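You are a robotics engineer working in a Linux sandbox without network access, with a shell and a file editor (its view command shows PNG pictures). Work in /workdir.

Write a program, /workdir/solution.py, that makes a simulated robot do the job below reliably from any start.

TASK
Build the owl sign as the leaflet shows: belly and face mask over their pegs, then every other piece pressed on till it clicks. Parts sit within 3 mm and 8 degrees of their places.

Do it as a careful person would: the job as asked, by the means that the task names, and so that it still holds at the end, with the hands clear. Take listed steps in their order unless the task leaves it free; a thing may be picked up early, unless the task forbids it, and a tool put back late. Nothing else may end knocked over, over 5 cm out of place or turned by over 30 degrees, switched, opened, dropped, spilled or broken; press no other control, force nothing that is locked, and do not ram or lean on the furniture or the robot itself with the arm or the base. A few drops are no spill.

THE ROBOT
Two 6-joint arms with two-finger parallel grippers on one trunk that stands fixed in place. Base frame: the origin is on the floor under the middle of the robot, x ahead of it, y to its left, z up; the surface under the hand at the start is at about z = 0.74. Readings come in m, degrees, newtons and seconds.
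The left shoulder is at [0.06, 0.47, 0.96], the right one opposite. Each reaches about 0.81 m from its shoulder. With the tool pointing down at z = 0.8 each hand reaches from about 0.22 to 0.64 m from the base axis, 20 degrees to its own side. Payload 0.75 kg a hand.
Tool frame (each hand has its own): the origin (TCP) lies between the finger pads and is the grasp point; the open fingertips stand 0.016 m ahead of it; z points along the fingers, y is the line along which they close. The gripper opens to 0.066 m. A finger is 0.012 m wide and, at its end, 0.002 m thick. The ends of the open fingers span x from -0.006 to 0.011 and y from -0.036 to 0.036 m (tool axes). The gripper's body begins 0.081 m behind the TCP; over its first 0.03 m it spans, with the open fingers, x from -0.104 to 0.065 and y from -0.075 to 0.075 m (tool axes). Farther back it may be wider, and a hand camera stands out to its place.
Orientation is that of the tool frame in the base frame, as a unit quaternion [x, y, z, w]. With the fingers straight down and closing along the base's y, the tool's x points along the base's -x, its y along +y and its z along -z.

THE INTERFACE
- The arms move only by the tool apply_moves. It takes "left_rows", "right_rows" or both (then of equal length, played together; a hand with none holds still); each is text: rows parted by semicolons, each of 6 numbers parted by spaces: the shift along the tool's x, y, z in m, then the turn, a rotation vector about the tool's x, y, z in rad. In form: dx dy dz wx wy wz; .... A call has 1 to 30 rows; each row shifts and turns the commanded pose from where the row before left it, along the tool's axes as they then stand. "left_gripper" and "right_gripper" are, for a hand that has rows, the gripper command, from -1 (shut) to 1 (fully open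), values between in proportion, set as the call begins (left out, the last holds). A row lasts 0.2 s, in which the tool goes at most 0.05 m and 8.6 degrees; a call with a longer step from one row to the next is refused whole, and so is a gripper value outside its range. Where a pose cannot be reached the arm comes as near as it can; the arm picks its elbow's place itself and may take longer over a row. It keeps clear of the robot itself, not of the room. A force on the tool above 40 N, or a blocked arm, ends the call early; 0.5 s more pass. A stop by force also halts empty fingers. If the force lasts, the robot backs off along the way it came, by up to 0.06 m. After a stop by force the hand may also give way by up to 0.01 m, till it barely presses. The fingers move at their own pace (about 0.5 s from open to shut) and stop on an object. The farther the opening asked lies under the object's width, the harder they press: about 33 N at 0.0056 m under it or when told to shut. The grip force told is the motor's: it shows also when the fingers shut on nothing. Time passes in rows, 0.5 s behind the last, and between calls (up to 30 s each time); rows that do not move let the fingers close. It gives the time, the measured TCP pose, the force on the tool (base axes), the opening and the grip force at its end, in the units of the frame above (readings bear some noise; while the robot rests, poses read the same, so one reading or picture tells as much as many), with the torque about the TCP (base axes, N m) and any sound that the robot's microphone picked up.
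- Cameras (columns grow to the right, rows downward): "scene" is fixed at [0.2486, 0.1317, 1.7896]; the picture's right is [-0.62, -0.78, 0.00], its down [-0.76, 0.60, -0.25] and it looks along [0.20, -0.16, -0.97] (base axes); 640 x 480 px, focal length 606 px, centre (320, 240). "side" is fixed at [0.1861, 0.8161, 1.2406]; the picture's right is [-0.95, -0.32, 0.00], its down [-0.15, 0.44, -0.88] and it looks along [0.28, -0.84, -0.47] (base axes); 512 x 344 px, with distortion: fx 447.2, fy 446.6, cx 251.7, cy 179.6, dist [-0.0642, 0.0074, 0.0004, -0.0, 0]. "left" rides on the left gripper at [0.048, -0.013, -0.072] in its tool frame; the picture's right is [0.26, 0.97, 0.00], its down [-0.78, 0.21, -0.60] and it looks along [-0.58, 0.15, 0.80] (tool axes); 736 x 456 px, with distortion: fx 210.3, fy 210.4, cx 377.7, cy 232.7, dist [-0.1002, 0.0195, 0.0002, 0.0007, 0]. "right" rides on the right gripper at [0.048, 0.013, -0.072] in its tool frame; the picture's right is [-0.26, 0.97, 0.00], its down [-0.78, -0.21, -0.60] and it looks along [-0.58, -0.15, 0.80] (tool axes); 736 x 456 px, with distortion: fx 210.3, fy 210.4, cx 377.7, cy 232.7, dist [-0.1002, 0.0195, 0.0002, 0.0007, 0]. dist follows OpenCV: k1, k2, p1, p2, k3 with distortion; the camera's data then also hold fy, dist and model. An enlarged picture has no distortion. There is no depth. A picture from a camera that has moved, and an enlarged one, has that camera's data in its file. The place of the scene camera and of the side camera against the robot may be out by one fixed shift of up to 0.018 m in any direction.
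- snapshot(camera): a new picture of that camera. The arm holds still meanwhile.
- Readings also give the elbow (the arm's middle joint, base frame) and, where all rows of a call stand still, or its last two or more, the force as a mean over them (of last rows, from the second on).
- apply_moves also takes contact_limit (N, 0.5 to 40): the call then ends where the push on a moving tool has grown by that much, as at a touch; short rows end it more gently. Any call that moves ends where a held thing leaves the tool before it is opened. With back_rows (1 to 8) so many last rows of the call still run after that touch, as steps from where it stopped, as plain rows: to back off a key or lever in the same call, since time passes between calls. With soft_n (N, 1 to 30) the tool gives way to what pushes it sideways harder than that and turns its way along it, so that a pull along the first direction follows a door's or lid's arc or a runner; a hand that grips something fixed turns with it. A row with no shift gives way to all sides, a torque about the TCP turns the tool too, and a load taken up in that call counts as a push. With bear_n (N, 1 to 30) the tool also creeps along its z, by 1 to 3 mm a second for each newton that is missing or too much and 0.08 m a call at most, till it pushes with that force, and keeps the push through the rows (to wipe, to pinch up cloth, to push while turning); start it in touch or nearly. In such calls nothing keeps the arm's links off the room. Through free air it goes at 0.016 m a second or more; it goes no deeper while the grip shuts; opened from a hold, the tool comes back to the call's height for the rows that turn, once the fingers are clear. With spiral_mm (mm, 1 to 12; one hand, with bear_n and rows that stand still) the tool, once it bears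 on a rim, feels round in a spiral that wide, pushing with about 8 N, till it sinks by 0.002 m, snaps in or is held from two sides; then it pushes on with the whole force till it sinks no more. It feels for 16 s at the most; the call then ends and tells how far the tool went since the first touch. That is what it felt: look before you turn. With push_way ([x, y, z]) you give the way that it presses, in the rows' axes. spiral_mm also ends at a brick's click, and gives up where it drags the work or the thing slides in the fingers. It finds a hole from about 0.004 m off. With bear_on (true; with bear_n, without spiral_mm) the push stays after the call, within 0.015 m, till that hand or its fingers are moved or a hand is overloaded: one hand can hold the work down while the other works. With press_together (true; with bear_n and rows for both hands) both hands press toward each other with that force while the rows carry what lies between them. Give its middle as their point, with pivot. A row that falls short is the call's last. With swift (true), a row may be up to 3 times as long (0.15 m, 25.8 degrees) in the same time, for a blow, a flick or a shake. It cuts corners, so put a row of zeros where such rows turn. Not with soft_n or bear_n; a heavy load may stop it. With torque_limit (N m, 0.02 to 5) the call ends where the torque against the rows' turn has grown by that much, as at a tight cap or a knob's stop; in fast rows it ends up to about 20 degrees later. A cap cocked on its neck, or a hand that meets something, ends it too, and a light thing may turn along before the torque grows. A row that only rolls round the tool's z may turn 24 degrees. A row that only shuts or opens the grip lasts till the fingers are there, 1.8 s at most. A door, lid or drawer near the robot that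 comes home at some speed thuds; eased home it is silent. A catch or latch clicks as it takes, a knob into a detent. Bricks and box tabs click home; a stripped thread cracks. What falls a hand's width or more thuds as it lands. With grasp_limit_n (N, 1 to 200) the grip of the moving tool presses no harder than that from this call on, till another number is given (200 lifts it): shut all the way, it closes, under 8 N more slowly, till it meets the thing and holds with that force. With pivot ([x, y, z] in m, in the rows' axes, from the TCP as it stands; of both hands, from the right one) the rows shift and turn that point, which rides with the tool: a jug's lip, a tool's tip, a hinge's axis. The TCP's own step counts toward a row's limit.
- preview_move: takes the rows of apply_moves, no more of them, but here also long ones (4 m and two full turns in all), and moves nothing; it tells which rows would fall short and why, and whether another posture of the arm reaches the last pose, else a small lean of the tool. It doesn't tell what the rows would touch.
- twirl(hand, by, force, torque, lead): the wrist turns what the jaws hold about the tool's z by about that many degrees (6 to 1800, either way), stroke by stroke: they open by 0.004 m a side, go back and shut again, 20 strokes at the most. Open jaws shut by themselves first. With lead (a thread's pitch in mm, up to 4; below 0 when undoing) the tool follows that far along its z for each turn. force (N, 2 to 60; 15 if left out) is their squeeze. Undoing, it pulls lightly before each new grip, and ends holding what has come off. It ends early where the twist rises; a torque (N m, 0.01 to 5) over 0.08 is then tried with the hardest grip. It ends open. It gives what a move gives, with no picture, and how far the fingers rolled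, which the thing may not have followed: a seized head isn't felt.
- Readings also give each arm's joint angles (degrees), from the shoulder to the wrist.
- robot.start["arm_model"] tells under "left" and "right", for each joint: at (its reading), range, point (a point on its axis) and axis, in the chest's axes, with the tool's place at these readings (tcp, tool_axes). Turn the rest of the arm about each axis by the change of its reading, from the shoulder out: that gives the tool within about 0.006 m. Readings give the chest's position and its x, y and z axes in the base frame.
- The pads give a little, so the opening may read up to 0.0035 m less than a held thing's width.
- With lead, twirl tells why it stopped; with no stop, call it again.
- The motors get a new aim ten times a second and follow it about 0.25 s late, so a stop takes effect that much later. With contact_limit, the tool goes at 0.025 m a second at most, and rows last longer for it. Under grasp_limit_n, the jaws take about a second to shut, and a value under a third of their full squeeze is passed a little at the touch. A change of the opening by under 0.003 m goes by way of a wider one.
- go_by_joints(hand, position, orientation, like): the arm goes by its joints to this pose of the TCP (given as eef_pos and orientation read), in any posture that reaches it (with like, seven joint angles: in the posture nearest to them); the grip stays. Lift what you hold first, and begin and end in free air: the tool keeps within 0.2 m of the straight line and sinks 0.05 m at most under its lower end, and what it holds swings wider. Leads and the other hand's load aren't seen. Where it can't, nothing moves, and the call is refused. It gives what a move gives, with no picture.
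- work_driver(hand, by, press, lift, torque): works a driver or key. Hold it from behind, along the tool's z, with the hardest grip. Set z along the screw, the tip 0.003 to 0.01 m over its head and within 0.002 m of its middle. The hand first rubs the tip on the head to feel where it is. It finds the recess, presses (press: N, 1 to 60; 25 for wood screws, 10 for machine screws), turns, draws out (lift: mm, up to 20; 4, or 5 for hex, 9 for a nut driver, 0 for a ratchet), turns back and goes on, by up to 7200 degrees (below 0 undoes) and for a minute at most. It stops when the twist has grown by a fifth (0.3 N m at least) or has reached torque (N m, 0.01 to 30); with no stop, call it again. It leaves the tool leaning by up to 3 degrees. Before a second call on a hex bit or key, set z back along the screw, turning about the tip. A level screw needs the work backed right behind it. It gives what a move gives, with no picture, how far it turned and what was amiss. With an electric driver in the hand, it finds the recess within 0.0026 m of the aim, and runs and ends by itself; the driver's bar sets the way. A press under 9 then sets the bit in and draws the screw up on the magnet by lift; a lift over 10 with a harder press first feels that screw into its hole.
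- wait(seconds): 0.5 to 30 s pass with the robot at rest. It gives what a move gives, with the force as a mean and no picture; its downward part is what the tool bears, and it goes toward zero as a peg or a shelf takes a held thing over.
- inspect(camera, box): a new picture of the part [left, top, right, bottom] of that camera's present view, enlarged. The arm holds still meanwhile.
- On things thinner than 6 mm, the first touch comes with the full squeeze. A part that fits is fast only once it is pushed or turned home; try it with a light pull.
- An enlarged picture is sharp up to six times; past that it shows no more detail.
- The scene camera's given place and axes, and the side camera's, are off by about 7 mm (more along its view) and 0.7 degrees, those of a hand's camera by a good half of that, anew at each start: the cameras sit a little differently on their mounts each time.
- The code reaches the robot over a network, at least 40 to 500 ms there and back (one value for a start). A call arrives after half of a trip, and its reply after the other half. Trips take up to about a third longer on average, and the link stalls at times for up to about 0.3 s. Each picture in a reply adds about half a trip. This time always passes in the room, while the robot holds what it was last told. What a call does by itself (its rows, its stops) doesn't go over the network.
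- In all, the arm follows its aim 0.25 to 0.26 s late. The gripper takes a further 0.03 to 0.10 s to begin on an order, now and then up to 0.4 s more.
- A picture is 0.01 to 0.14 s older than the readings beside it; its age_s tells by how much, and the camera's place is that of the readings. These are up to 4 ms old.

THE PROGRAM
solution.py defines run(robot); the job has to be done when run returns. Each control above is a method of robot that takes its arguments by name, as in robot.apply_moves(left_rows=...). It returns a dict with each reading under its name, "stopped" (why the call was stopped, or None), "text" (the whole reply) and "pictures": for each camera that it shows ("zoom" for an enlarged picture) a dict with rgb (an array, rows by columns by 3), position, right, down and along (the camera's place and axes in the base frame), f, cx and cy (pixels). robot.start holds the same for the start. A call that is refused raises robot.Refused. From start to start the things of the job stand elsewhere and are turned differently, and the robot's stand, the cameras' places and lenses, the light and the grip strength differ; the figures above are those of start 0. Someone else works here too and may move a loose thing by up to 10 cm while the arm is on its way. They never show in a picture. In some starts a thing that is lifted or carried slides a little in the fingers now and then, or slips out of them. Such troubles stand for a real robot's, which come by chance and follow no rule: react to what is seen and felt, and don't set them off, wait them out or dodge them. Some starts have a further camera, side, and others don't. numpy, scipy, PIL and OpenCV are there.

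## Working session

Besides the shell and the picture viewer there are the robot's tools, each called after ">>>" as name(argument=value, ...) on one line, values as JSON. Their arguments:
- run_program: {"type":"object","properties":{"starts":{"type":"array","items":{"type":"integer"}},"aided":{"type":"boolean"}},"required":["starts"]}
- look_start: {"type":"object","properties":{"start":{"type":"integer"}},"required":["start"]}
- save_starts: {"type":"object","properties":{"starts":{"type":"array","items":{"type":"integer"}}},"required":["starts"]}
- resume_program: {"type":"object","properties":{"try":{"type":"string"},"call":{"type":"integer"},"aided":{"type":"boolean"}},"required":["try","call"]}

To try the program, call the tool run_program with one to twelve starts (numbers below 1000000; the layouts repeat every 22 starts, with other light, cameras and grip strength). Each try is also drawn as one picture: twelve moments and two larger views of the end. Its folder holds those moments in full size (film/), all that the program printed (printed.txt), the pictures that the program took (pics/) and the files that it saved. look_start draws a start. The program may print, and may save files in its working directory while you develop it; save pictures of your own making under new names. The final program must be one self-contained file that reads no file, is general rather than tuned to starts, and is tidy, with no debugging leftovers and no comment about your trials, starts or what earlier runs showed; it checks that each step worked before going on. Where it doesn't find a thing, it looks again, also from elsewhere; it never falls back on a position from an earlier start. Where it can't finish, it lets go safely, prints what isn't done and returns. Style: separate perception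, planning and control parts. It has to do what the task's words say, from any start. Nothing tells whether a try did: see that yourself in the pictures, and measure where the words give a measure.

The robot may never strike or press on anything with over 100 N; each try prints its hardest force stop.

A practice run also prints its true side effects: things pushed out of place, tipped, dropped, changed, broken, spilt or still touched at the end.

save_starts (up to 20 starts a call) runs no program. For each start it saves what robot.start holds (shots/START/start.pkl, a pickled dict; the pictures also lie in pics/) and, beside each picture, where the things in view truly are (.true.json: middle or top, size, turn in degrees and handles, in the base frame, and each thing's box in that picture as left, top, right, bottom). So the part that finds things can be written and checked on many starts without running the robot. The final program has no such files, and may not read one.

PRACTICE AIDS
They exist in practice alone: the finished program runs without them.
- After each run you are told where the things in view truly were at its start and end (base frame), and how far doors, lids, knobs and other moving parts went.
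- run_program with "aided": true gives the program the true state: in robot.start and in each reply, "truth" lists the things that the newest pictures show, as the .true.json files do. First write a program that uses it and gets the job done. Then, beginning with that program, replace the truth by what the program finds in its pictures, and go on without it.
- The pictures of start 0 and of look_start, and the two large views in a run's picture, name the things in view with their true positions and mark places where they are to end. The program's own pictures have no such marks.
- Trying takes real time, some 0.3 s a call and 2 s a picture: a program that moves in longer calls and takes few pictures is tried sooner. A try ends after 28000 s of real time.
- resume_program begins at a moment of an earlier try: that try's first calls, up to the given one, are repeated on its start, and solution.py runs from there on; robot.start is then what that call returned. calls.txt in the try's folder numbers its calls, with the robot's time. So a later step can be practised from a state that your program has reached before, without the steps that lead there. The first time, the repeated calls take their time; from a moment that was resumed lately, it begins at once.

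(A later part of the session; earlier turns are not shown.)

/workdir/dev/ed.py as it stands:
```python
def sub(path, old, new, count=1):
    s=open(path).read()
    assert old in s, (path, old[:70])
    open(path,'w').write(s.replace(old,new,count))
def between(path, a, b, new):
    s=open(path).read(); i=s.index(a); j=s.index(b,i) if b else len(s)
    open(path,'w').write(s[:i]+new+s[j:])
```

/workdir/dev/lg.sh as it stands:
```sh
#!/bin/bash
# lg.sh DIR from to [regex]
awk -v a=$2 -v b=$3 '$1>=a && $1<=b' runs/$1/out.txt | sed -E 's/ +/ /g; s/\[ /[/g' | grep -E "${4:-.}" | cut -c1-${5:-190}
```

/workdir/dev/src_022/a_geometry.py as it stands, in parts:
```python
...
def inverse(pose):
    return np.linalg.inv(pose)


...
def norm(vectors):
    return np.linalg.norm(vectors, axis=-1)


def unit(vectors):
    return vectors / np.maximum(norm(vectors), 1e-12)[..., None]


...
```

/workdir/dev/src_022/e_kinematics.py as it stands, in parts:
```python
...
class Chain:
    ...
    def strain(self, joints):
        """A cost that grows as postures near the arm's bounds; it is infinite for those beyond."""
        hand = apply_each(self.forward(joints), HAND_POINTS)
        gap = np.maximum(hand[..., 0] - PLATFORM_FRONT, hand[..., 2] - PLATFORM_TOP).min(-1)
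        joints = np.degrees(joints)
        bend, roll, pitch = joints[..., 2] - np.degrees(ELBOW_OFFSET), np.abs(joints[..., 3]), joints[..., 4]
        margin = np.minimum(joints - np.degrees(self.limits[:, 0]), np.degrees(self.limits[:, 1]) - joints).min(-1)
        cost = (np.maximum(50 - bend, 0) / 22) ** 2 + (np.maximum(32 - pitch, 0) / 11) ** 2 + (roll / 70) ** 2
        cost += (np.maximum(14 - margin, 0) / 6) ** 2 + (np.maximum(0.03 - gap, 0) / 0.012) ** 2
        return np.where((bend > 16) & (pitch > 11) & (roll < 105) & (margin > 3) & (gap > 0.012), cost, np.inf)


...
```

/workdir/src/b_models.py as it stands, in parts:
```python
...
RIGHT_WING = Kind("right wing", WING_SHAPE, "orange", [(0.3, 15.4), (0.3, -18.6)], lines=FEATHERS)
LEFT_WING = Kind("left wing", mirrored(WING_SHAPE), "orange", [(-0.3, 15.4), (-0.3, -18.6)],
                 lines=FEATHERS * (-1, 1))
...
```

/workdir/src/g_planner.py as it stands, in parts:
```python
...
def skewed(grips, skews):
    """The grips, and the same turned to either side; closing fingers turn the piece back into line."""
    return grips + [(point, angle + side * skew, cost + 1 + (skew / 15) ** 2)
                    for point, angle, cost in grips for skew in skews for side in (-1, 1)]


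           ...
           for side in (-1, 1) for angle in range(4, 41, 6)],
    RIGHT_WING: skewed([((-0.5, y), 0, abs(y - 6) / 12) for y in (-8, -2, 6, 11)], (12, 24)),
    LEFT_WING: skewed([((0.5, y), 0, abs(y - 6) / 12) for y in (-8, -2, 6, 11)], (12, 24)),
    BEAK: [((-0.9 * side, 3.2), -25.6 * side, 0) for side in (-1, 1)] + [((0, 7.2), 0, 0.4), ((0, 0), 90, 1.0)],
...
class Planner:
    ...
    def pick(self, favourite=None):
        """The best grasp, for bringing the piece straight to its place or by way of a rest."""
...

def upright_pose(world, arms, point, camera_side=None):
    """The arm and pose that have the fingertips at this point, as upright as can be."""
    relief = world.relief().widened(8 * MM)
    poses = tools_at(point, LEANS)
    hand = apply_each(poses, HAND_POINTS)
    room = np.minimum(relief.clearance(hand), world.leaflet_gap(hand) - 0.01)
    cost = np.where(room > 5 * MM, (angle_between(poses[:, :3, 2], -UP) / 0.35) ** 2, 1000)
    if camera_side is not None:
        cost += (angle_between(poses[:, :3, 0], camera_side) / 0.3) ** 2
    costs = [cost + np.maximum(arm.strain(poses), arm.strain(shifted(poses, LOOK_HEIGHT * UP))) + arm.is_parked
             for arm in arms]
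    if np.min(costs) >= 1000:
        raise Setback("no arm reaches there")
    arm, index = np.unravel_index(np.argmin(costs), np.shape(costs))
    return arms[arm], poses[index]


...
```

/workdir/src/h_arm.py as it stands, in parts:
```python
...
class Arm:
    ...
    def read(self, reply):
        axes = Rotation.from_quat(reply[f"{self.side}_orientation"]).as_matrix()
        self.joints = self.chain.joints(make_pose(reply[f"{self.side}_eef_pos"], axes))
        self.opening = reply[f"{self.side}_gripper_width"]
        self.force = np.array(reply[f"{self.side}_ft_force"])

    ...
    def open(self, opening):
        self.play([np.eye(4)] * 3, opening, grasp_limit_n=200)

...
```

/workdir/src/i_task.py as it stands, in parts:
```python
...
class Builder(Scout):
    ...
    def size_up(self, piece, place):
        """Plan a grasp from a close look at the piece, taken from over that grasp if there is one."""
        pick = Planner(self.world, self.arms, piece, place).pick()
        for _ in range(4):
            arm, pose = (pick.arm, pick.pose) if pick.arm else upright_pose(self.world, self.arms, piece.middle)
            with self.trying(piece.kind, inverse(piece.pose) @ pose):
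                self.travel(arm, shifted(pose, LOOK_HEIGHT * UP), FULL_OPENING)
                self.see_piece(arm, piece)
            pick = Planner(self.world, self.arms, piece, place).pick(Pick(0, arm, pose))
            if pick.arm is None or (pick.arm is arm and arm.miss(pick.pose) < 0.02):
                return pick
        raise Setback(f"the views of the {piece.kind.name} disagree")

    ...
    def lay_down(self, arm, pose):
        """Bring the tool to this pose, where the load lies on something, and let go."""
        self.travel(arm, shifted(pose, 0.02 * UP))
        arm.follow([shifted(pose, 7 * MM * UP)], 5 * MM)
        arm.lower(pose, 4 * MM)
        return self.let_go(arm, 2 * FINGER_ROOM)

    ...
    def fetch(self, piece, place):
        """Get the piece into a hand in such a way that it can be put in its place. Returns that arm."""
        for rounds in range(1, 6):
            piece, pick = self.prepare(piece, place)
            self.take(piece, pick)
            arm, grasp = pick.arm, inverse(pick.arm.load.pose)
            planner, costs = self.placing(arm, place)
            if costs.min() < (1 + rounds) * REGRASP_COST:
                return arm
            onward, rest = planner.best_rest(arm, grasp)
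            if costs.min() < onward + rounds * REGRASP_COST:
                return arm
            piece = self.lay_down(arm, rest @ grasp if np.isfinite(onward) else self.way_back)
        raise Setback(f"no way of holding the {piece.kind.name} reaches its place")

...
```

View /workdir/view/m.png

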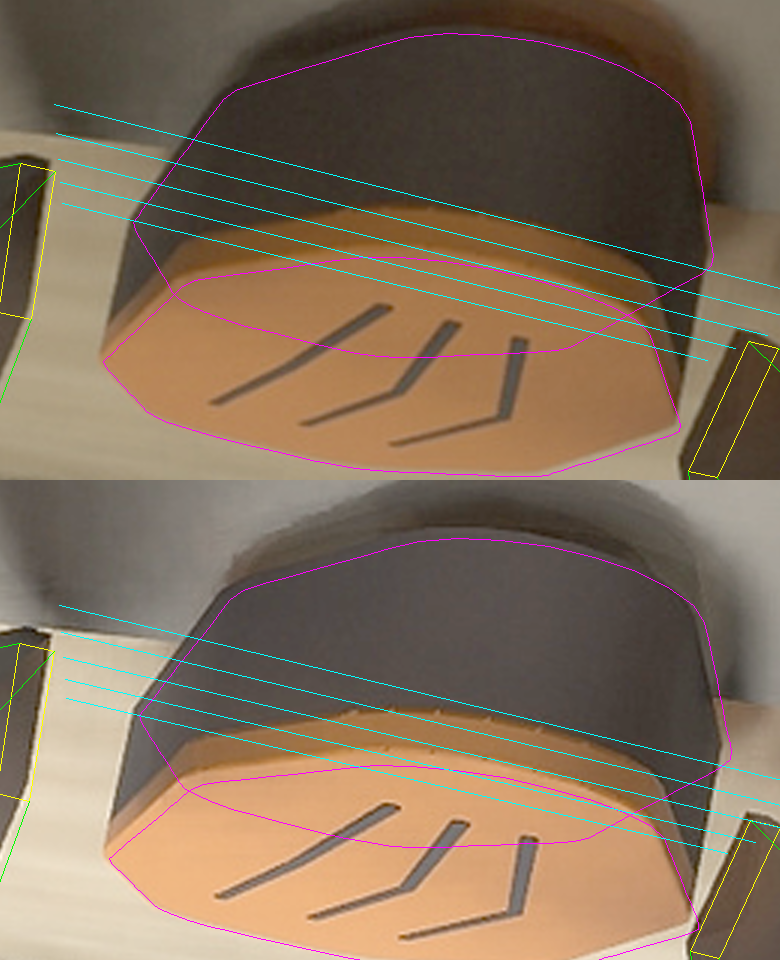

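```bash
cd /workdir; python3 - <<'E'
exec(open('dev/ed.py').read())
sub('src/g_planner.py','''    RIGHT_WING: skewed([((-0.5, y), 0, abs(y - 6) / 12) for y in (-8, -2, 6, 11)], (12, 24)),
    LEFT_WING: skewed([((0.5, y), 0, abs(y - 6) / 12) for y in (-8, -2, 6, 11)], (12, 24)),''','''    RIGHT_WING: skewed([((-0.5, y), 0, abs(y - 4) / 10) for y in (0, 4, 8)], (12, 24)),
    LEFT_WING: skewed([((0.5, y), 0, abs(y - 4) / 10) for y in (0, 4, 8)], (12, 24)),''')
sub('src/e_kinematics.py','(margin > 3)','(margin > 1.5)')
sub('src/g_planner.py','''def upright_pose(world''','''def within_reach(arms, point):
    """The point, or if it is far out, one on the way to it from the nearer shoulder."""
    way = min(((point - arm.chain.shoulder) * (1, 1, 0) for arm in arms), key=norm)
    return point - unit(way) * max(norm(way) - 0.69, 0)


def upright_pose(world''')
sub('src/i_task.py','''            arm, pose = (pick.arm, pick.pose) if pick.arm else upright_pose(self.world, self.arms, piece.middle)
''','''            arm, pose = pick.arm, pick.pose
            if arm is None:
                arm, pose = upright_pose(self.world, self.arms, within_reach(self.arms, piece.middle))
''')
sub('src/i_task.py','''            piece = self.lay_down(arm, rest @ grasp''','''            if rounds > 1:
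                self.world.failed_grasps[piece.kind].append(inverse(piece.pose) @ pick.pose)
            piece = self.lay_down(arm, rest @ grasp''')
E
python3 dev/t13.py; dev/lg.sh 025_start679 876 958 'pick|nudge|load|close|SETB|piece b|TEXT|press|let_go|relax|offset' 200
```

```text
0 bel:l3(-5) fac:l0(-5) lef:l4(-5) rig:r0(-10) bea:r0(-10) eye:r0(-20) eye:r0(-10) moo:l4(-25) bra:r0(5)  4.7s
1 bel:l14R(45,16) fac:l5R(-5) lef:l3(-35) rig:r1(-5) bea:r4R(-25) eye:r0(-20) eye:r0(-10) moo:r2(-30) bra:r0(-5)  4.9s
2 bel:l1(-15) fac:l5R(-5) lef:l0(-10) rig:r4R(10) bea:r1(-30) eye:r3(-40) eye:r1(-35) moo:l7R(0) bra:r4R(-20)  5.9s
3 bel:l6(-25) fac:l9R(5) lef:l1(-30) rig:r0(-15) bea:r5R(-10) eye:r2(-40) eye:r1(-30) moo:l11R(-35,71) bra:r4R(-25)  5.7s
4 bel:l6(-40) fac:l0(-15) lef:l4R(-10) rig:r1(-35) bea:l1(-25) eye:r1(-20) eye:r1(-30) moo:l6R(-15) bra:r2(-10)  4.4s
5 bel:l7(5) fac:l5R(-25) lef:l0R(-0) rig:r4R(0) bea:l4R(-10) eye:r4R(-15) eye:r2(-40) moo:l4(-30) bra:r1(-20)  5.9s
6 bel:l6R(10) fac:l6R(-0) lef:l6R(-25) rig:r0(-0) bea:r0(-15) eye:r0(-20) eye:r2(-40) moo:l13R(40,87) bra:r3(-10)  5.0s
7 bel:l6R(10) fac:l0(-15) lef:l2(-30) rig:r7(-30) bea:r2(-30) eye:r2(-35) eye:r4(-40) moo:l3(-35) bra:r0(-10)  4.4s
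8 bel:l1R(-15) fac:l6R(-25) lef:l0(-10) rig:r3(-15) bea:l8R(40) eye:r3(-40) eye:r1(-35) moo:l6R(-5) bra:r1(-5)  5.2s
9 bel:l5R(-0) fac:l1(-25) lef:l16R(50,0) rig:r0(-0) bea:r0(-15) eye:r0R(-0) eye:r8R(50) moo:l0(10) bra:r0(10)  4.7s
10 bel:l3(15) fac:l0(-0) lef:l6R(-35) rig:r13(40,156) bea:r1(-30) eye:r1(-30) eye:r1(-35) moo:l7(-35) bra:r0(5)  4.9s
11 bel:l3(-25) fac:l5R(-15) lef:l1(-20) rig:r1(-25) bea:r2(-35) eye:r5R(-0) eye:r1(-35) moo:l6R(-5) bra:r1(-10)  4.1s
12 bel:l3(-25) fac:l20R(-40,130) lef:l1(-20) rig:r2(-0) bea:r1(-20) eye:r6(-35) eye:r1(-20) moo:l5R(-5) bra:r1(-0)  4.1s
13 bel:l2(-25) fac:l5(-35) lef:l2(-35) rig:r3(-30) bea:r5(-30) eye:r1(-30) eye:r0(-20) moo:l4(-30) bra:r5R(10)  4.9s
14 bel:l1(-15) fac:l3(-25) lef:l0(-10) rig:r1(-15) bea:r5(-35) eye:r8(-35) eye:r1(-35) moo:l12R(45,173) bra:r2(-5)  4.5s
15 bel:l6R(10) fac:l16R(40,124) lef:l3(-30) rig:r0(-0) bea:r5R(35) eye:r2(-30) eye:r0(-5) moo:l5R(10) bra:r0R(-0)  5.7s
16 bel:l1(-15) fac:l1(-35) lef:l0(-10) rig:r4R(-10) bea:r5R(-15) eye:l1(-25) eye:r1(-35) moo:l10R(35,63) bra:r0(-10)  4.9s
17 bel:l14R(45,8) fac:l5(-30) lef:l1(-20) rig:r2(-0) bea:r5R(-40) eye:r0(5) eye:r0(-15) moo:l1(-15) bra:r6R(-0)  4.9s
18 bel:l2(-25) fac:l8(40) lef:r4R(-0) rig:r5R(-0) bea:r5R(-10) eye:r5R(-0) eye:r3(-40) moo:l8R(10) bra:r32R(45,42)  8.2s
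19 bel:l4(-35) **face m NONE pickinf place1** lef:l2(-35) rig:r1(-30) bea:r1(-35) eye:r6(-35) eye:r1(-35) moo:l6R(10) bra:r0(-10)  4.7s
20 bel:l6(-0) fac:l4(-25) lef:l0(5) rig:r0(-20) bea:r2(20) eye:r1(-35) eye:r1(-30) moo:l0(-10) bra:r0R(-0)  3.4s
21 bel:l1(-10) fac:l1(-30) lef:l0(-10) rig:r2(-20) bea:r5R(-20) eye:r3(-40) eye:r1(-35) moo:l5R(5) bra:r6R(-5)  4.8s
 876 1747.3 mv r rise<let_go<put_on p [505.7 -58.1 827.3] err [-1.5 -1.3 -5.5 -0.7 0.1 0. ] F [0.6 0.6 -3.2] w 37.9
 882 1758.3 pick beak cost 0.9 right q [8. 49. 76. 12. 83. -46.] tip [0.8 5.9 -5.1] lean -10 w 21.2 0.0s
 884 1768.6 piece beak see_piece<size_up<prepare merit 0.87 moved [-1.1 -0.5 -1.5 -34.9 -1.6 1.3] at [464. -364.7 755.3] tilt 0.9 0.2s
 884 1768.6 pick beak cost 1.8 right q [20. 50. 74. -12. 85. -18.] tip [0.9 5.7 -4.6] lean -30 w 21.2 0.0s
 886 1772.3 piece beak see_piece<size_up<prepare merit 0.84 moved [0. -0.8 -0. 33.7 -1.1 0.1] at [464. -365.5 755.3] tilt 34.3 1.5s
 886 1772.3 pick beak cost 1.7 right q [9. 47. 80. 11. 79. -46.] tip [0.8 5.9 -5.1] lean -9 w 21.2 0.1s
 888 1777.3 piece beak see_piece<size_up<prepare merit 0.86 moved [-0.1 0.6 -0.2 -34.4 0.5 -0.8] at [463.9 -365. 755.1] tilt 0.1 0.3s
 888 1777.3 pick beak cost 2.0 right q [20. 50. 75. -12. 85. -17.] tip [0.9 5.7 -4.1] lean -30 w 21.2 0.0s
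 890 1781.2 piece beak see_piece<size_up<prepare merit 0.83 moved [0.3 -0.4 0.1 34.4 -0.4 0.7] at [464.2 -365.4 755.2] tilt 34.3 0.9s
 890 1781.2 pick beak cost 1.7 right q [9. 47. 79. 11. 79. -46.] tip [0.8 5.9 -5.1] lean -9 w 21.2 0.0s
 890 1781.2 === SETBACK beak the views of the beak disagree
 891 1783.8 relax r moved [0.9 0.5 0.5 0.1 -0.1 -0. ] F [0.8 -0.6 -0.3]
 898 1792.4 pick beak cost 0.9 right q [8. 49. 77. 12. 83. -46.] tip [0.8 5.9 -5.1] lean -10 w 21.2 0.1s
 900 1803.1 piece beak see_piece<size_up<prepare merit 0.86 moved [-1.2 -0.6 -1.3 -35.3 -1.7 0.8] at [464. -364.8 755.4] tilt 0.3 0.3s
 900 1803.1 pick beak cost 1.8 right q [20. 50. 75. -12. 85. -18.] tip [0.9 5.7 -4.5] lean -30 w 21.2 0.1s
 902 1807.0 piece beak see_piece<size_up<prepare merit 0.83 moved [0.2 -0.3 -0.4 34.1 -0.8 0.4] at [464.2 -365.1 755.1] tilt 34.3 1.3s
 902 1807.0 pick beak cost 1.7 right q [9. 47. 80. 11. 79. -46.] tip [0.8 5.9 -5.1] lean -9 w 21.2 0.1s
 904 1811.9 piece beak see_piece<size_up<prepare merit 0.86 moved [-0.4 0.2 -0.3 -34.4 0.6 -0.8] at [463.8 -364.9 754.8] tilt 0.1 0.3s
 904 1811.9 pick beak cost 2.2 right q [20. 50. 75. -12. 85. -17.] tip [0.9 5.7 -3.7] lean -30 w 21.2 0.0s
 906 1815.7 piece beak see_piece<size_up<prepare merit 0.83 moved [0.4 -0.6 0.4 34.4 -0.5 0.8] at [464.2 -365.5 755.2] tilt 34.3 1.1s
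 906 1815.7 pick beak cost 1.7 right q [9. 47. 80. 11. 79. -46.] tip [0.8 5.9 -5.1] lean -9 w 21.2 0.1s
 906 1815.7 === SETBACK beak the views of the beak disagree
 907 1818.6 relax r moved [-0.1 0.2 0. 0. -0. 0.1] F [1.3 0.2 -0.4]
 914 1827.2 pick beak cost 0.9 right q [8. 49. 77. 12. 83. -46.] tip [0.8 5.9 -5.1] lean -10 w 21.2 0.1s
 916 1837.3 piece beak see_piece<size_up<prepare merit 0.86 moved [-1.4 -1. -2. -1.3 -3.2 0.3] at [463.7 -365.2 754.7] tilt 34.2 0.2s
 916 1837.3 pick beak cost 0.9 right q [9. 47. 80. 11. 78. -46.] tip [0.8 5.9 -5.1] lean -9 w 21.2 0.0s
 925 1851.8 close r moved [-1.7 0.4 -1.8 0.1 0.1 -0.1] F [-0.3 -0.5 2.6] w 20.1
 927 1854.2 load beak sup 0.94 n 41 e 0.13 moved [-0.7 -0.1 0.2 -0.7 0.4 -0.2] tilt 33.6 tip [0.3 5.9 -7.5] 0.1s
 930 1866.0 load beak sup 0.98 n 43 e 0.18 moved [0.1 0.1 -0.9 0.7 0.5 0.3] tilt 0.8 tip [0.6 5.8 -6.6] 0.0s
 939 1877.6 cr r press<put_on err [553.9 -25.8 787.4] F [-1.8 -2.2 1.2] w 20.1
 940 1879.0 cr r press<put_on err [554.3 -25.4 787.2] F [-2.3 -4.4 2.9] w 20.1
 941 1880.4 cr r press<put_on err [554.7 -25.3 786.9] F [-7.4 -6.9 8.2] w 20.1
 942 1881.7 cr r press<put_on err [555.7 -24.9 786.7] F [-9.2 -8.7 9.4] w 20.1
 943 1883.1 cr r press<put_on err [556.7 -24.1 786.6] F [-8.7 -7.5 11.3] w 20.1
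 944 1884.5 TEXT ['heard: snap'] None
 944 1884.5 cr r press<put_on err [557.4 -23.5 786.5] F [-10.7 -9.8 13.7] w 20.1
 945 1886.9 TEXT ['heard: pop'] None
 946 1888.1 relax r moved [-0.3 0.6 -0.2 0. 0. 0.2] F [-1.7 -1.1 -0.1]
 947 1890.9 mv r rise<let_go<put_on p [556.2 -25.6 823.7] err [-1.2 -2.4 -8.2 -0.9 0.8 -0. ] F [0.2 0.5 -3. ] w 25.4
 948 1890.9 plaque see_plaque<offset<seat sup 0.99 n 561 e 0.20 moved [2.5 1.9 0.3 0. -0. 0.2] 0.2s
 949 1890.9 piece beak see_piece<offset<seat merit 0.96 moved [-0.8 -0.6 1.2 -0.8 0.4 1.7] at [561.4 -18.8 783. ] tilt 0.0 0.1s
 949 1890.9 offset beak [0.4 0.7] [0. -0. 0.7 -0. -0. 1.5]
 950 1894.5 mv r travel<press_on<seat p [554.1 -21.6 828. ] err [-0.4 2.4 7.7 0.6 -0.3 0. ] F [-4.2 -3.1 -0.4] w 0.0
 951 1896.2 mv r approach<press_on<seat p [556.5 -22. 811.5] err [2.1 2. 4.2 0.4 -0.7 0.2] F [1. 0.8 1.4] w 0.0
 952 1897.8 cr r approach<press_on err [554.5 -24.5 800. ] F [-1.7 -1.5 0.7] w 0.0
 953 1899.2 cr r press<press_on err [555. -24.1 799. ] F [-0.4 -1. 1.3] w 0.0
 954 1900.6 cr r press<press_on err [555.2 -24.1 798.6] F [-1.5 -1.8 3.4] w 0.0
 955 1902.0 TEXT ['heard: snap'] None
 955 1902.0 cr r press<press_on err [555.3 -23.8 797.5] F [-4.1 -2.5 5.9] w 0.0
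 956 1903.3 relax r moved [0.3 0. 0.1 -0. 0.1 0. ] F [1.7 1.4 1.8]
 957 1906.0 mv r rise<press_on<seat p [554.3 -26.4 834.9] err [-1.4 -2.6 -7.7 -0.4 0.4 -0.1] F [0.3 0.9 -1.5] w 0.0
```

```bash
cd /workdir && ls && ls dev src && wc -l src/*
```

```text
dev
pics
runs
shots
solution.py
src
start0
view
dev:
build.sh
colours.py
debug.py
ed.py
exp10.py
exp11.py
exp12.py
exp5.py
exp6.py
exp7.py
exp8.py
exp9.py
exp_base.py
hand.pkl
kin0.py
lay.py
leaf.py
lg.sh
lib.py
mont.py
overview.py
par.json
pegs.py
plot.py
pmodels.py
rect.py
rect2.py
refine.py
src_020
src_022
sum.sh
t1.py
t10.py
t11.py
t12.py
t13.py
t14.py
t15.py
t16.py
t17.py
t18.py
t19.py
t2.py
t20.py
t21.py
t22.py
t23.py
t24.py
t25.py
t3.py
t4.py
t5.py
t6.py
t7.py
t8.py
t9.py

src:
a_geometry.py
b_models.py
c_vision.py
d_cameras.py
d_search.py
e_kinematics.py
f_world.py
g_planner.py
h_arm.py
i_task.py
   202 src/a_geometry.py
   171 src/b_models.py
   205 src/c_vision.py
    69 src/d_cameras.py
   280 src/d_search.py
   104 src/e_kinematics.py
   119 src/f_world.py
   349 src/g_planner.py
   158 src/h_arm.py
   417 src/i_task.py
  2074 total
```

```bash
cd /workdir && cat src/i_task.py
```

```text
# ----------------------------------------------------------------------------
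# Control: going places and looking at things
# ----------------------------------------------------------------------------

PLAQUE_TOP = 0.759
COMPASS = np.array([(1, 0, 0), (0, 1, 0), (-1, 0, 0), (0, -1, 0)], float)
SEARCH_SPOTS = [(0.3, 0.12), (0.55, 0.3), (0.32, 0.4), (0.3, -0.12), (0.55, -0.3), (0.32, -0.4)]


class Scout:
    """Takes the arms and their cameras about, and keeps what is known of the table up to date."""

    def __init__(self, robot):
        self.link = Link(robot)
        self.arms = [Arm(self.link, side) for side in ("left", "right")]
        self.scene = Camera(self.link, "scene")
        self.scene_pose = None
        self.world = None

    def park(self, arm):
        if not arm.is_parked:
            goal = make_pose((0.25, np.copysign(0.53, arm.chain.shoulder[1]), 1.02), tool_axes(0.0, 0.0))
            arm.follow(travel_path(self.world, arm, goal) if self.world else [goal], 0.04, FULL_OPENING)
            arm.is_parked = True

    def travel(self, arm, goal, opening=None):
        for other in self.arms:
            if other is not arm:
                self.park(other)
        arm.follow(travel_path(self.world, arm, goal), 0.02 if arm.load else 0.03, opening)

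    def overview(self):
        """The scene camera's view of the table with the arms out of the way; the plaque is found in it."""
        for arm in self.arms:
            self.park(arm)
        corners = np.array([(x, y, PLAQUE_TOP) for x in (0.2, 0.8) for y in (-0.52, 0.52)])
        view = self.scene.mosaic(apply(inverse(self.scene.lens.given_pose), corners), 2.2)
        if self.world:
            view.pose = self.scene_pose
            fit = refine_plaque(view, self.world.plaque, self.world.done, 2 * MM)
            if fit.support < 0.6:
                fit = find_plaque(view, PLAQUE_TOP, self.world.done)
        else:
            fit = find_plaque(view, PLAQUE_TOP, [])
        if fit.support < 0.4:
            raise Setback("the plaque is not to be seen")
        level = flat_pose(*view.on_level(view.project(fit.pose[:3, 3]), PLAQUE_TOP), yaw_of(fit.pose))
        if self.world:
            self.world.plaque = level if tilt_of(fit.pose) < 0.03 else fit.pose
        else:
            self.scene_pose = view.pose = level @ inverse(fit.pose) @ view.pose
            board = find_board(view, PLAQUE_TOP - THICKNESS)
            self.world = World(level, board, find_leaflet(view, board[2, 3] - BOARD_THICKNESS))
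        return view

    def note_pieces(self, kinds, view, on_plaque, trials=LYING):
        z = PLAQUE_TOP + (10 if on_plaque else -3) * MM
        for _, kind, pose in find_pieces(kinds, view, z, lambda spot: self.world.may_hold_piece(spot, on_plaque), trials):
            self.world.note(kind, pose, view.eye)

    def survey(self):
        """Find the plaque and the pieces that are not on it yet. Returns the view."""
        view = self.overview()
        self.world.loose = []
        for on_plaque in (False, True):
            self.note_pieces(self.world.missing(), view, on_plaque)
        self.world.drop_false_leads()
        return view

    def search(self, kind, overview):
        """Look with the hand cameras till a piece of this kind is seen: round patches of its colour, then all over."""
        world, trials = self.world, np.concatenate([LYING, standing_axes(kind)])
        patches = find_patches(kind, overview, PLAQUE_TOP - 3 * MM, lambda spot: world.may_hold_piece(spot, False))
        looks = [(patch, 0.09 * side + 0.05 * UP, side, 0.05) for patch in patches for side in COMPASS]
        looks += [(with_z(spot, world.table), 0.13 * UP, None, 0.2) for spot in (world.plaque[:2, 3], *SEARCH_SPOTS)]
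        for point, offset, side, radius in looks:
            with contextlib.suppress(Setback):
                arm, pose = upright_pose(world, self.arms, point + offset, side)
                self.travel(arm, pose, FULL_OPENING)
                self.note_pieces([kind], arm.look(point + radius * COMPASS), True, trials)
            if world.of_kind(kind):
                return
        raise Setback(f"the {kind.name} is nowhere to be seen")

    def locate(self, kind, place):
        """The loose piece of this kind that is nearest to the place. One on its side has to be seen from close by."""
        view = self.survey()
        self.world.loose = [piece for piece in self.world.loose if piece.kind is not kind or not piece.stands]
        if not self.world.of_kind(kind):
            self.search(kind, view)
        return min(self.world.of_kind(kind), key=lambda piece: norm(piece.middle - (self.world.plaque @ place)[:3, 3]))

    def see_plaque(self, arm, doubt):
        """The plaque's pose by the hand's camera, which looks farther afield if the plaque has been moved."""
        world = self.world
        for is_lost in (False, True):
            view = arm.look(apply(world.plaque, PLAQUE_LAYERS[0][1] * (2.2 if is_lost else 1.1)))
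            view.foreground += [piece.solid() for piece in world.loose + ([arm.held()] if arm.load else [])]
            guess = find_plaque(view, PLAQUE_TOP, world.done).pose if is_lost else world.plaque
            fit = refine_plaque(view, guess, world.done, doubt)
            if fit.support > 0.6 and fit.count > 80:
                return fit.pose
        raise Setback("the plaque is not where it was")

    def calibrate(self, arm):
        """Learn the arm's errors from views of the plaque, which has to lie still meanwhile."""
        arm.calibration.forget()
        plaque, misfit = self.world.plaque, 0.0
        for rank, pose in enumerate(calibration_poses(self.world, arm, 5)):
            self.travel(arm, pose)
            seen = self.see_plaque(arm, (12 if rank == 0 else 7) * MM)
            misfit = arm.calibration.learn(arm.joints, inverse(arm.pose @ arm.mount) @ seen, plaque)
        self.overview()
        if misfit > 6 or norm(difference(self.world.plaque, plaque)[:2]) > 2 * MM:
            arm.calibration.forget()
            raise Setback("the views of the plaque disagree")

    def see_piece(self, arm, piece):
        """Correct the piece's pose by the hand's camera, which looks farther afield if the piece is not there."""
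        kind, solids = piece.kind, self.world.solids(piece)
        view = arm.look(piece.middle + (kind.radius + 0.015) * COMPASS)
        score, pose = refine_piece(kind, view, piece.pose, solids, 5 * MM)
        if score < 0.75:
            view = arm.look(piece.middle + (kind.radius + 0.05) * COMPASS)
            for _, _, guess in find_pieces([kind], view, piece.middle[2],
                                           lambda point: self.world.may_hold_piece(point, True, piece)):
                score, pose = max((score, pose), refine_piece(kind, view, guess, solids, 3 * MM),
                                  key=lambda option: option[0])
        if score < 0.55:
            self.world.false_leads.append(piece)
            raise Setback(f"the {kind.name} is not where it was")
        piece.pose = pose

    def see_load(self, arm):
        """Correct the pose of the piece in the hand."""
        kind = arm.load.kind
        if arm.opening < 6 * MM:
            raise Setback(f"the {kind.name} is not in the hand")
        around = kind.middle + (kind.ring - kind.middle) * (1 + 0.008 / kind.radius)
        view = arm.look(apply(arm.held().pose, around))
        fit = refine_load(kind, view, arm.held().pose, arm.pose)
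        if fit.support < 0.45:
            raise Setback(f"the {kind.name} sits oddly in the hand")
        arm.load.pose = inverse(arm.pose) @ fit.pose


# ----------------------------------------------------------------------------
# The job
# ----------------------------------------------------------------------------

ATTEMPTS = 8
GRIPPED_FORCE, PRESS_FORCE = 16.0, 22.0
AIMING_BIASES = np.array([(0, 0, 0), (0, 0, 0), (1, 1, 0), (-1, -1, 0)]) * MM


class Builder(Scout):
    """Works through the leaflet's steps."""

    def __init__(self, robot):
        super().__init__(robot)
        self.way_back, self.failed_placings = None, 0

    def clicks_due(self, *kinds):
        """How many pieces are snapped on once these have joined those that are done."""
        return sum(kind.clicks for kind in (*kinds, *(kind for kind, _ in self.world.done)))

    @contextlib.contextmanager
    def trying(self, kind, grasp):
        """Note the grasp as one to avoid, should a setback come of it."""
        try:
            yield
        except Setback:
            self.world.failed_grasps[kind].append(grasp)
            raise

    def shove(self, push):
        """Set the shut fingertips down at the push's first pose, and take them through the others."""
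        arm, poses = push.arm, push.poses
        self.world.pushes.append(poses[0])
        self.travel(arm, shifted(poses[0], 0.03 * UP), 0.0)
        arm.approach(shifted(poses[0], 0.012 * UP), 1.5 * MM)
        if arm.lower(poses[0], 5 * MM) > 3.5 * MM:
            raise Setback("the fingers do not get down for a push")
        arm.follow(poses[1:], 2.5 * MM)
        arm.relax()
        arm.rise(0.03)

    def size_up(self, piece, place):
        """Plan a grasp from a close look at the piece, taken from over that grasp if there is one."""
        pick = Planner(self.world, self.arms, piece, place).pick()
        for _ in range(4):
            arm, pose = pick.arm, pick.pose
            if arm is None:
                arm, pose = upright_pose(self.world, self.arms, within_reach(self.arms, piece.middle))
            with self.trying(piece.kind, inverse(piece.pose) @ pose):
                self.travel(arm, shifted(pose, LOOK_HEIGHT * UP), FULL_OPENING)
                self.see_piece(arm, piece)
            pick = Planner(self.world, self.arms, piece, place).pick(Pick(0, arm, pose))
            if pick.arm is None or (pick.arm is arm and arm.miss(pick.pose) < 0.02):
                return pick
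        raise Setback(f"the views of the {piece.kind.name} disagree")

    def prepare(self, piece, place):
        """Push the piece over or along till it can be grasped. Returns the piece as it then lies, and the grasp."""
        for _ in range(4):
            pick = Pick() if piece.stands else self.size_up(piece, place)
            planner = Planner(self.world, self.arms, piece, place)
            push = planner.topple() if piece.stands else planner.nudge() if pick.cost > NUDGE_COST else Push()
            if pick.cost < push.cost + NUDGE_COST:
                return piece, pick
            if push.arm is None:
                break
            self.shove(push)
            piece = self.locate(piece.kind, place)
        raise Setback(f"no grasp of the {piece.kind.name} is within reach")

    def take(self, piece, pick):
        arm, closing = pick.arm, pick.pose[:3, 1]
        back = unit(UP - closing[2] * closing)
        with self.trying(piece.kind, inverse(piece.pose) @ pick.pose):
            arm.approach(shifted(pick.pose, 10 * MM * back), 1.5 * MM, opening_for(pick.width))
            if arm.lower(shifted(pick.pose, 5 * MM * back), 7 * MM) > 3 * MM or arm.lower(pick.pose, 4 * MM) > 3.5 * MM:
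                raise Setback(f"the fingers do not get down beside the {piece.kind.name}")
            arm.close()
            self.world.loose.remove(piece)
            arm.load, self.way_back = Piece(piece.kind, inverse(arm.pose) @ piece.pose), arm.pose
            arm.rise(30 * MM)
            self.see_load(arm)

    def lay_down(self, arm, pose):
        """Bring the tool to this pose, where the load lies on something, and let go."""
        self.travel(arm, shifted(pose, 0.02 * UP))
        arm.follow([shifted(pose, 7 * MM * UP)], 5 * MM)
        arm.lower(pose, 4 * MM)
        return self.let_go(arm, 2 * FINGER_ROOM)

    def let_go(self, arm, room):
        """Open before easing off, so that the hand cannot lift the piece again."""
        piece = arm.held()
        self.world.loose.append(piece)
        arm.load = None
        arm.open(arm.opening + room)
        arm.relax()
        arm.rise(LOOK_HEIGHT)
        return piece

    def placing(self, arm, place):
        """The planner for the held piece, and what each of its equal places costs with the grip as it is."""
        planner = Planner(self.world, self.arms, arm.held(), place)
        return planner, planner.placing_cost(arm, inverse(arm.load.pose)[None], arm.opening)[:, 0]

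    def fetch(self, piece, place):
        """Get the piece into a hand in such a way that it can be put in its place. Returns that arm."""
        for rounds in range(1, 6):
            piece, pick = self.prepare(piece, place)
            self.take(piece, pick)
            arm, grasp = pick.arm, inverse(pick.arm.load.pose)
            planner, costs = self.placing(arm, place)
            if costs.min() < (1 + rounds) * REGRASP_COST:
                return arm
            onward, rest = planner.best_rest(arm, grasp)
            if costs.min() < onward + rounds * REGRASP_COST:
                return arm
            if rounds > 1:
                self.world.failed_grasps[piece.kind].append(inverse(piece.pose) @ pick.pose)
            piece = self.lay_down(arm, rest @ grasp if np.isfinite(onward) else self.way_back)
        raise Setback(f"no way of holding the {piece.kind.name} reaches its place")

    def hover(self, arm, place):
        """Hold the load just over its pegs. Returns the tool's pose at which it would be seated."""
        pegs = PEG_LENGTH + THICKNESS * (arm.load.kind is MASK)
        for _ in range(4):
            planner, costs = self.placing(arm, place)
            if not np.isfinite(costs.min()):
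                raise Setback(f"the {arm.load.kind.name} cannot be put on as it is held")
            seat = lambda: self.world.plaque @ planner.places[np.argmin(costs)] @ inverse(arm.load.pose)
            self.travel(arm, shifted(seat(), (pegs + 0.025) * UP))
            self.see_load(arm)
            self.world.plaque = self.see_plaque(arm, 4 * MM)
            if arm.miss(seat()) < 0.015:
                arm.approach(shifted(seat(), (pegs + MM) * UP), MM)
                return seat()
        raise Setback("the hand does not get over the pegs")

    def put_on(self, arm, place):
        """Lower the load over its pegs, press it if it is to click, and let go. Returns the piece.

        A piece with one socket may have tipped past its peg, so it is kept in the hand till it clicks, unless the
        fingers keep it from going down or all else has failed.
        """
        kind, due = arm.load.kind, self.clicks_due(arm.load.kind)
        has_clicked = lambda: kind.clicks and self.link.clicks >= due
        for bias in AIMING_BIASES:
            seat = shifted(self.hover(arm, place), bias)
            if arm.lower(shifted(seat, release_height(kind) * UP), 2.5 * MM) < 2.5 * MM:
                fingers_land = self.world.relief().clearance(apply(seat, finger_points(arm.opening))) < 0
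                if kind.clicks:
                    arm.press(GRIPPED_FORCE, due, arm.height_over(seat) + 4 * MM)
                if has_clicked() or len(kind.sockets) > 1 or fingers_land or self.failed_placings > 1:
                    return self.let_go(arm, 5 * MM)
            arm.relax()
            arm.rise(0.02)
            if has_clicked():
                arm.lower(seat, 4 * MM)
                return self.let_go(arm, 5 * MM)
        self.failed_placings += 1
        self.world.failed_grasps[kind].append(inverse(arm.load.pose))
        raise Setback(f"the {kind.name} does not go over its pegs")

    def offset(self, arm, piece, place):
        self.world.plaque = self.see_plaque(arm, 4 * MM)
        self.see_piece(arm, piece)
        return self.world.offset(piece, place)

    def press_on(self, piece, socket, force, due):
        """Press on a piece near one of its sockets with the shut fingertips. Returns the arm."""
        point = apply(piece.pose, (0.6 * socket + 0.4 * piece.kind.middle) * (1, 1, 0))
        arm, pose = upright_pose(self.world, self.arms, point)
        self.travel(arm, shifted(pose, 0.025 * UP), 0.0)
        arm.approach(shifted(pose, 5 * MM * UP), 1.5 * MM)
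        arm.press(force, due, 0.025)
        arm.relax()
        arm.rise(LOOK_HEIGHT)
        arm.open(FULL_OPENING)
        return arm

    def seat(self, piece, place, arm=None):
        """Whether the piece is all the way on. If it is only partly down its pegs, the fingertips press on it."""
        kind, due = piece.kind, self.clicks_due(piece.kind)
        has_clicked = lambda: kind.clicks and self.link.clicks >= due
        if arm is None:
            arm, pose = upright_pose(self.world, self.arms, piece.middle)
            self.travel(arm, shifted(pose, LOOK_HEIGHT * UP), FULL_OPENING)
        for socket in kind.sockets:
            if has_clicked():
                return True
            aside, height = self.offset(arm, piece, place)
            if aside > 4 * MM or (height < 2 * MM and not kind.clicks):
                return aside <= 4 * MM
            arm = self.press_on(piece, socket, *((PRESS_FORCE, due) if kind.clicks else (8.0, np.inf)))
        if has_clicked():
            return True
        aside, height = self.offset(arm, piece, place)
        return aside < 2.5 * MM and height < (1.5 if kind.clicks else 2) * MM

    def mount(self, kind, place):
        """One attempt at one of the leaflet's steps."""
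        piece = self.locate(kind, place)
        if self.world.offset(piece, place)[0] > 8 * MM or not self.seat(piece, place):
            arm = self.fetch(piece, place)
            piece = self.put_on(arm, place)
            if not self.seat(piece, place, arm):
                raise Setback(f"the {kind.name} is not seated")
        self.world.loose.remove(piece)

    def secure(self):
        """If fewer pieces are snapped on than should be, press on them again, the latest first."""
        due = self.clicks_due()
        if self.link.clicks < due:
            self.overview()
        for kind, place in reversed(self.world.done):
            for socket in kind.sockets:
                if kind.clicks and self.link.clicks < due:
                    self.press_on(Piece(kind, self.world.plaque @ place), socket, PRESS_FORCE, due)
        self.link.clicks = due

    def recover(self):
        """Put back what a hand still holds, and get the hands off the table."""
        for arm in self.arms:
            if arm.is_parked:
                continue
            with contextlib.suppress(Setback):
                arm.relax()
                if arm.load and arm.opening > 6 * MM:
                    arm.rise(0.02)
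                    self.lay_down(arm, self.way_back)
            with contextlib.suppress(Setback):
                if arm.load and arm.opening > 6 * MM:
                    arm.lower(shifted(arm.pose, -0.08 * UP), 4 * MM)
                    self.let_go(arm, 2 * FINGER_ROOM)
                arm.load = None
                arm.open(arm.opening + 5 * MM)
                arm.rise(0.03)

    def persist(self, action, *arguments):
        """Try something till it works. Returns whether it did."""
        for _ in range(ATTEMPTS):
            try:
                action(*arguments)
                return True
            except Setback as setback:
                print(f"Setback: {setback}.")
                self.recover()
        return False

    def build(self):
        """Returns the steps that are not done."""
        if not (self.persist(self.overview) and all(self.persist(self.calibrate, arm) for arm in self.arms)):
            return STEPS
        for number, step in enumerate(STEPS):
            self.failed_placings = 0
            if not self.persist(self.mount, *step):
                return STEPS[number:]
            self.world.done.append(step)
            if not self.persist(self.secure):
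                return STEPS[number:]
        return []


def run(robot):
    builder = Builder(robot)
    left_over = builder.build()
    for arm in builder.arms:
        builder.persist(builder.park, arm)
    print("Not done: " + ", ".join(kind.name for kind, _ in left_over) + "." if left_over else "The owl sign is built.")
```

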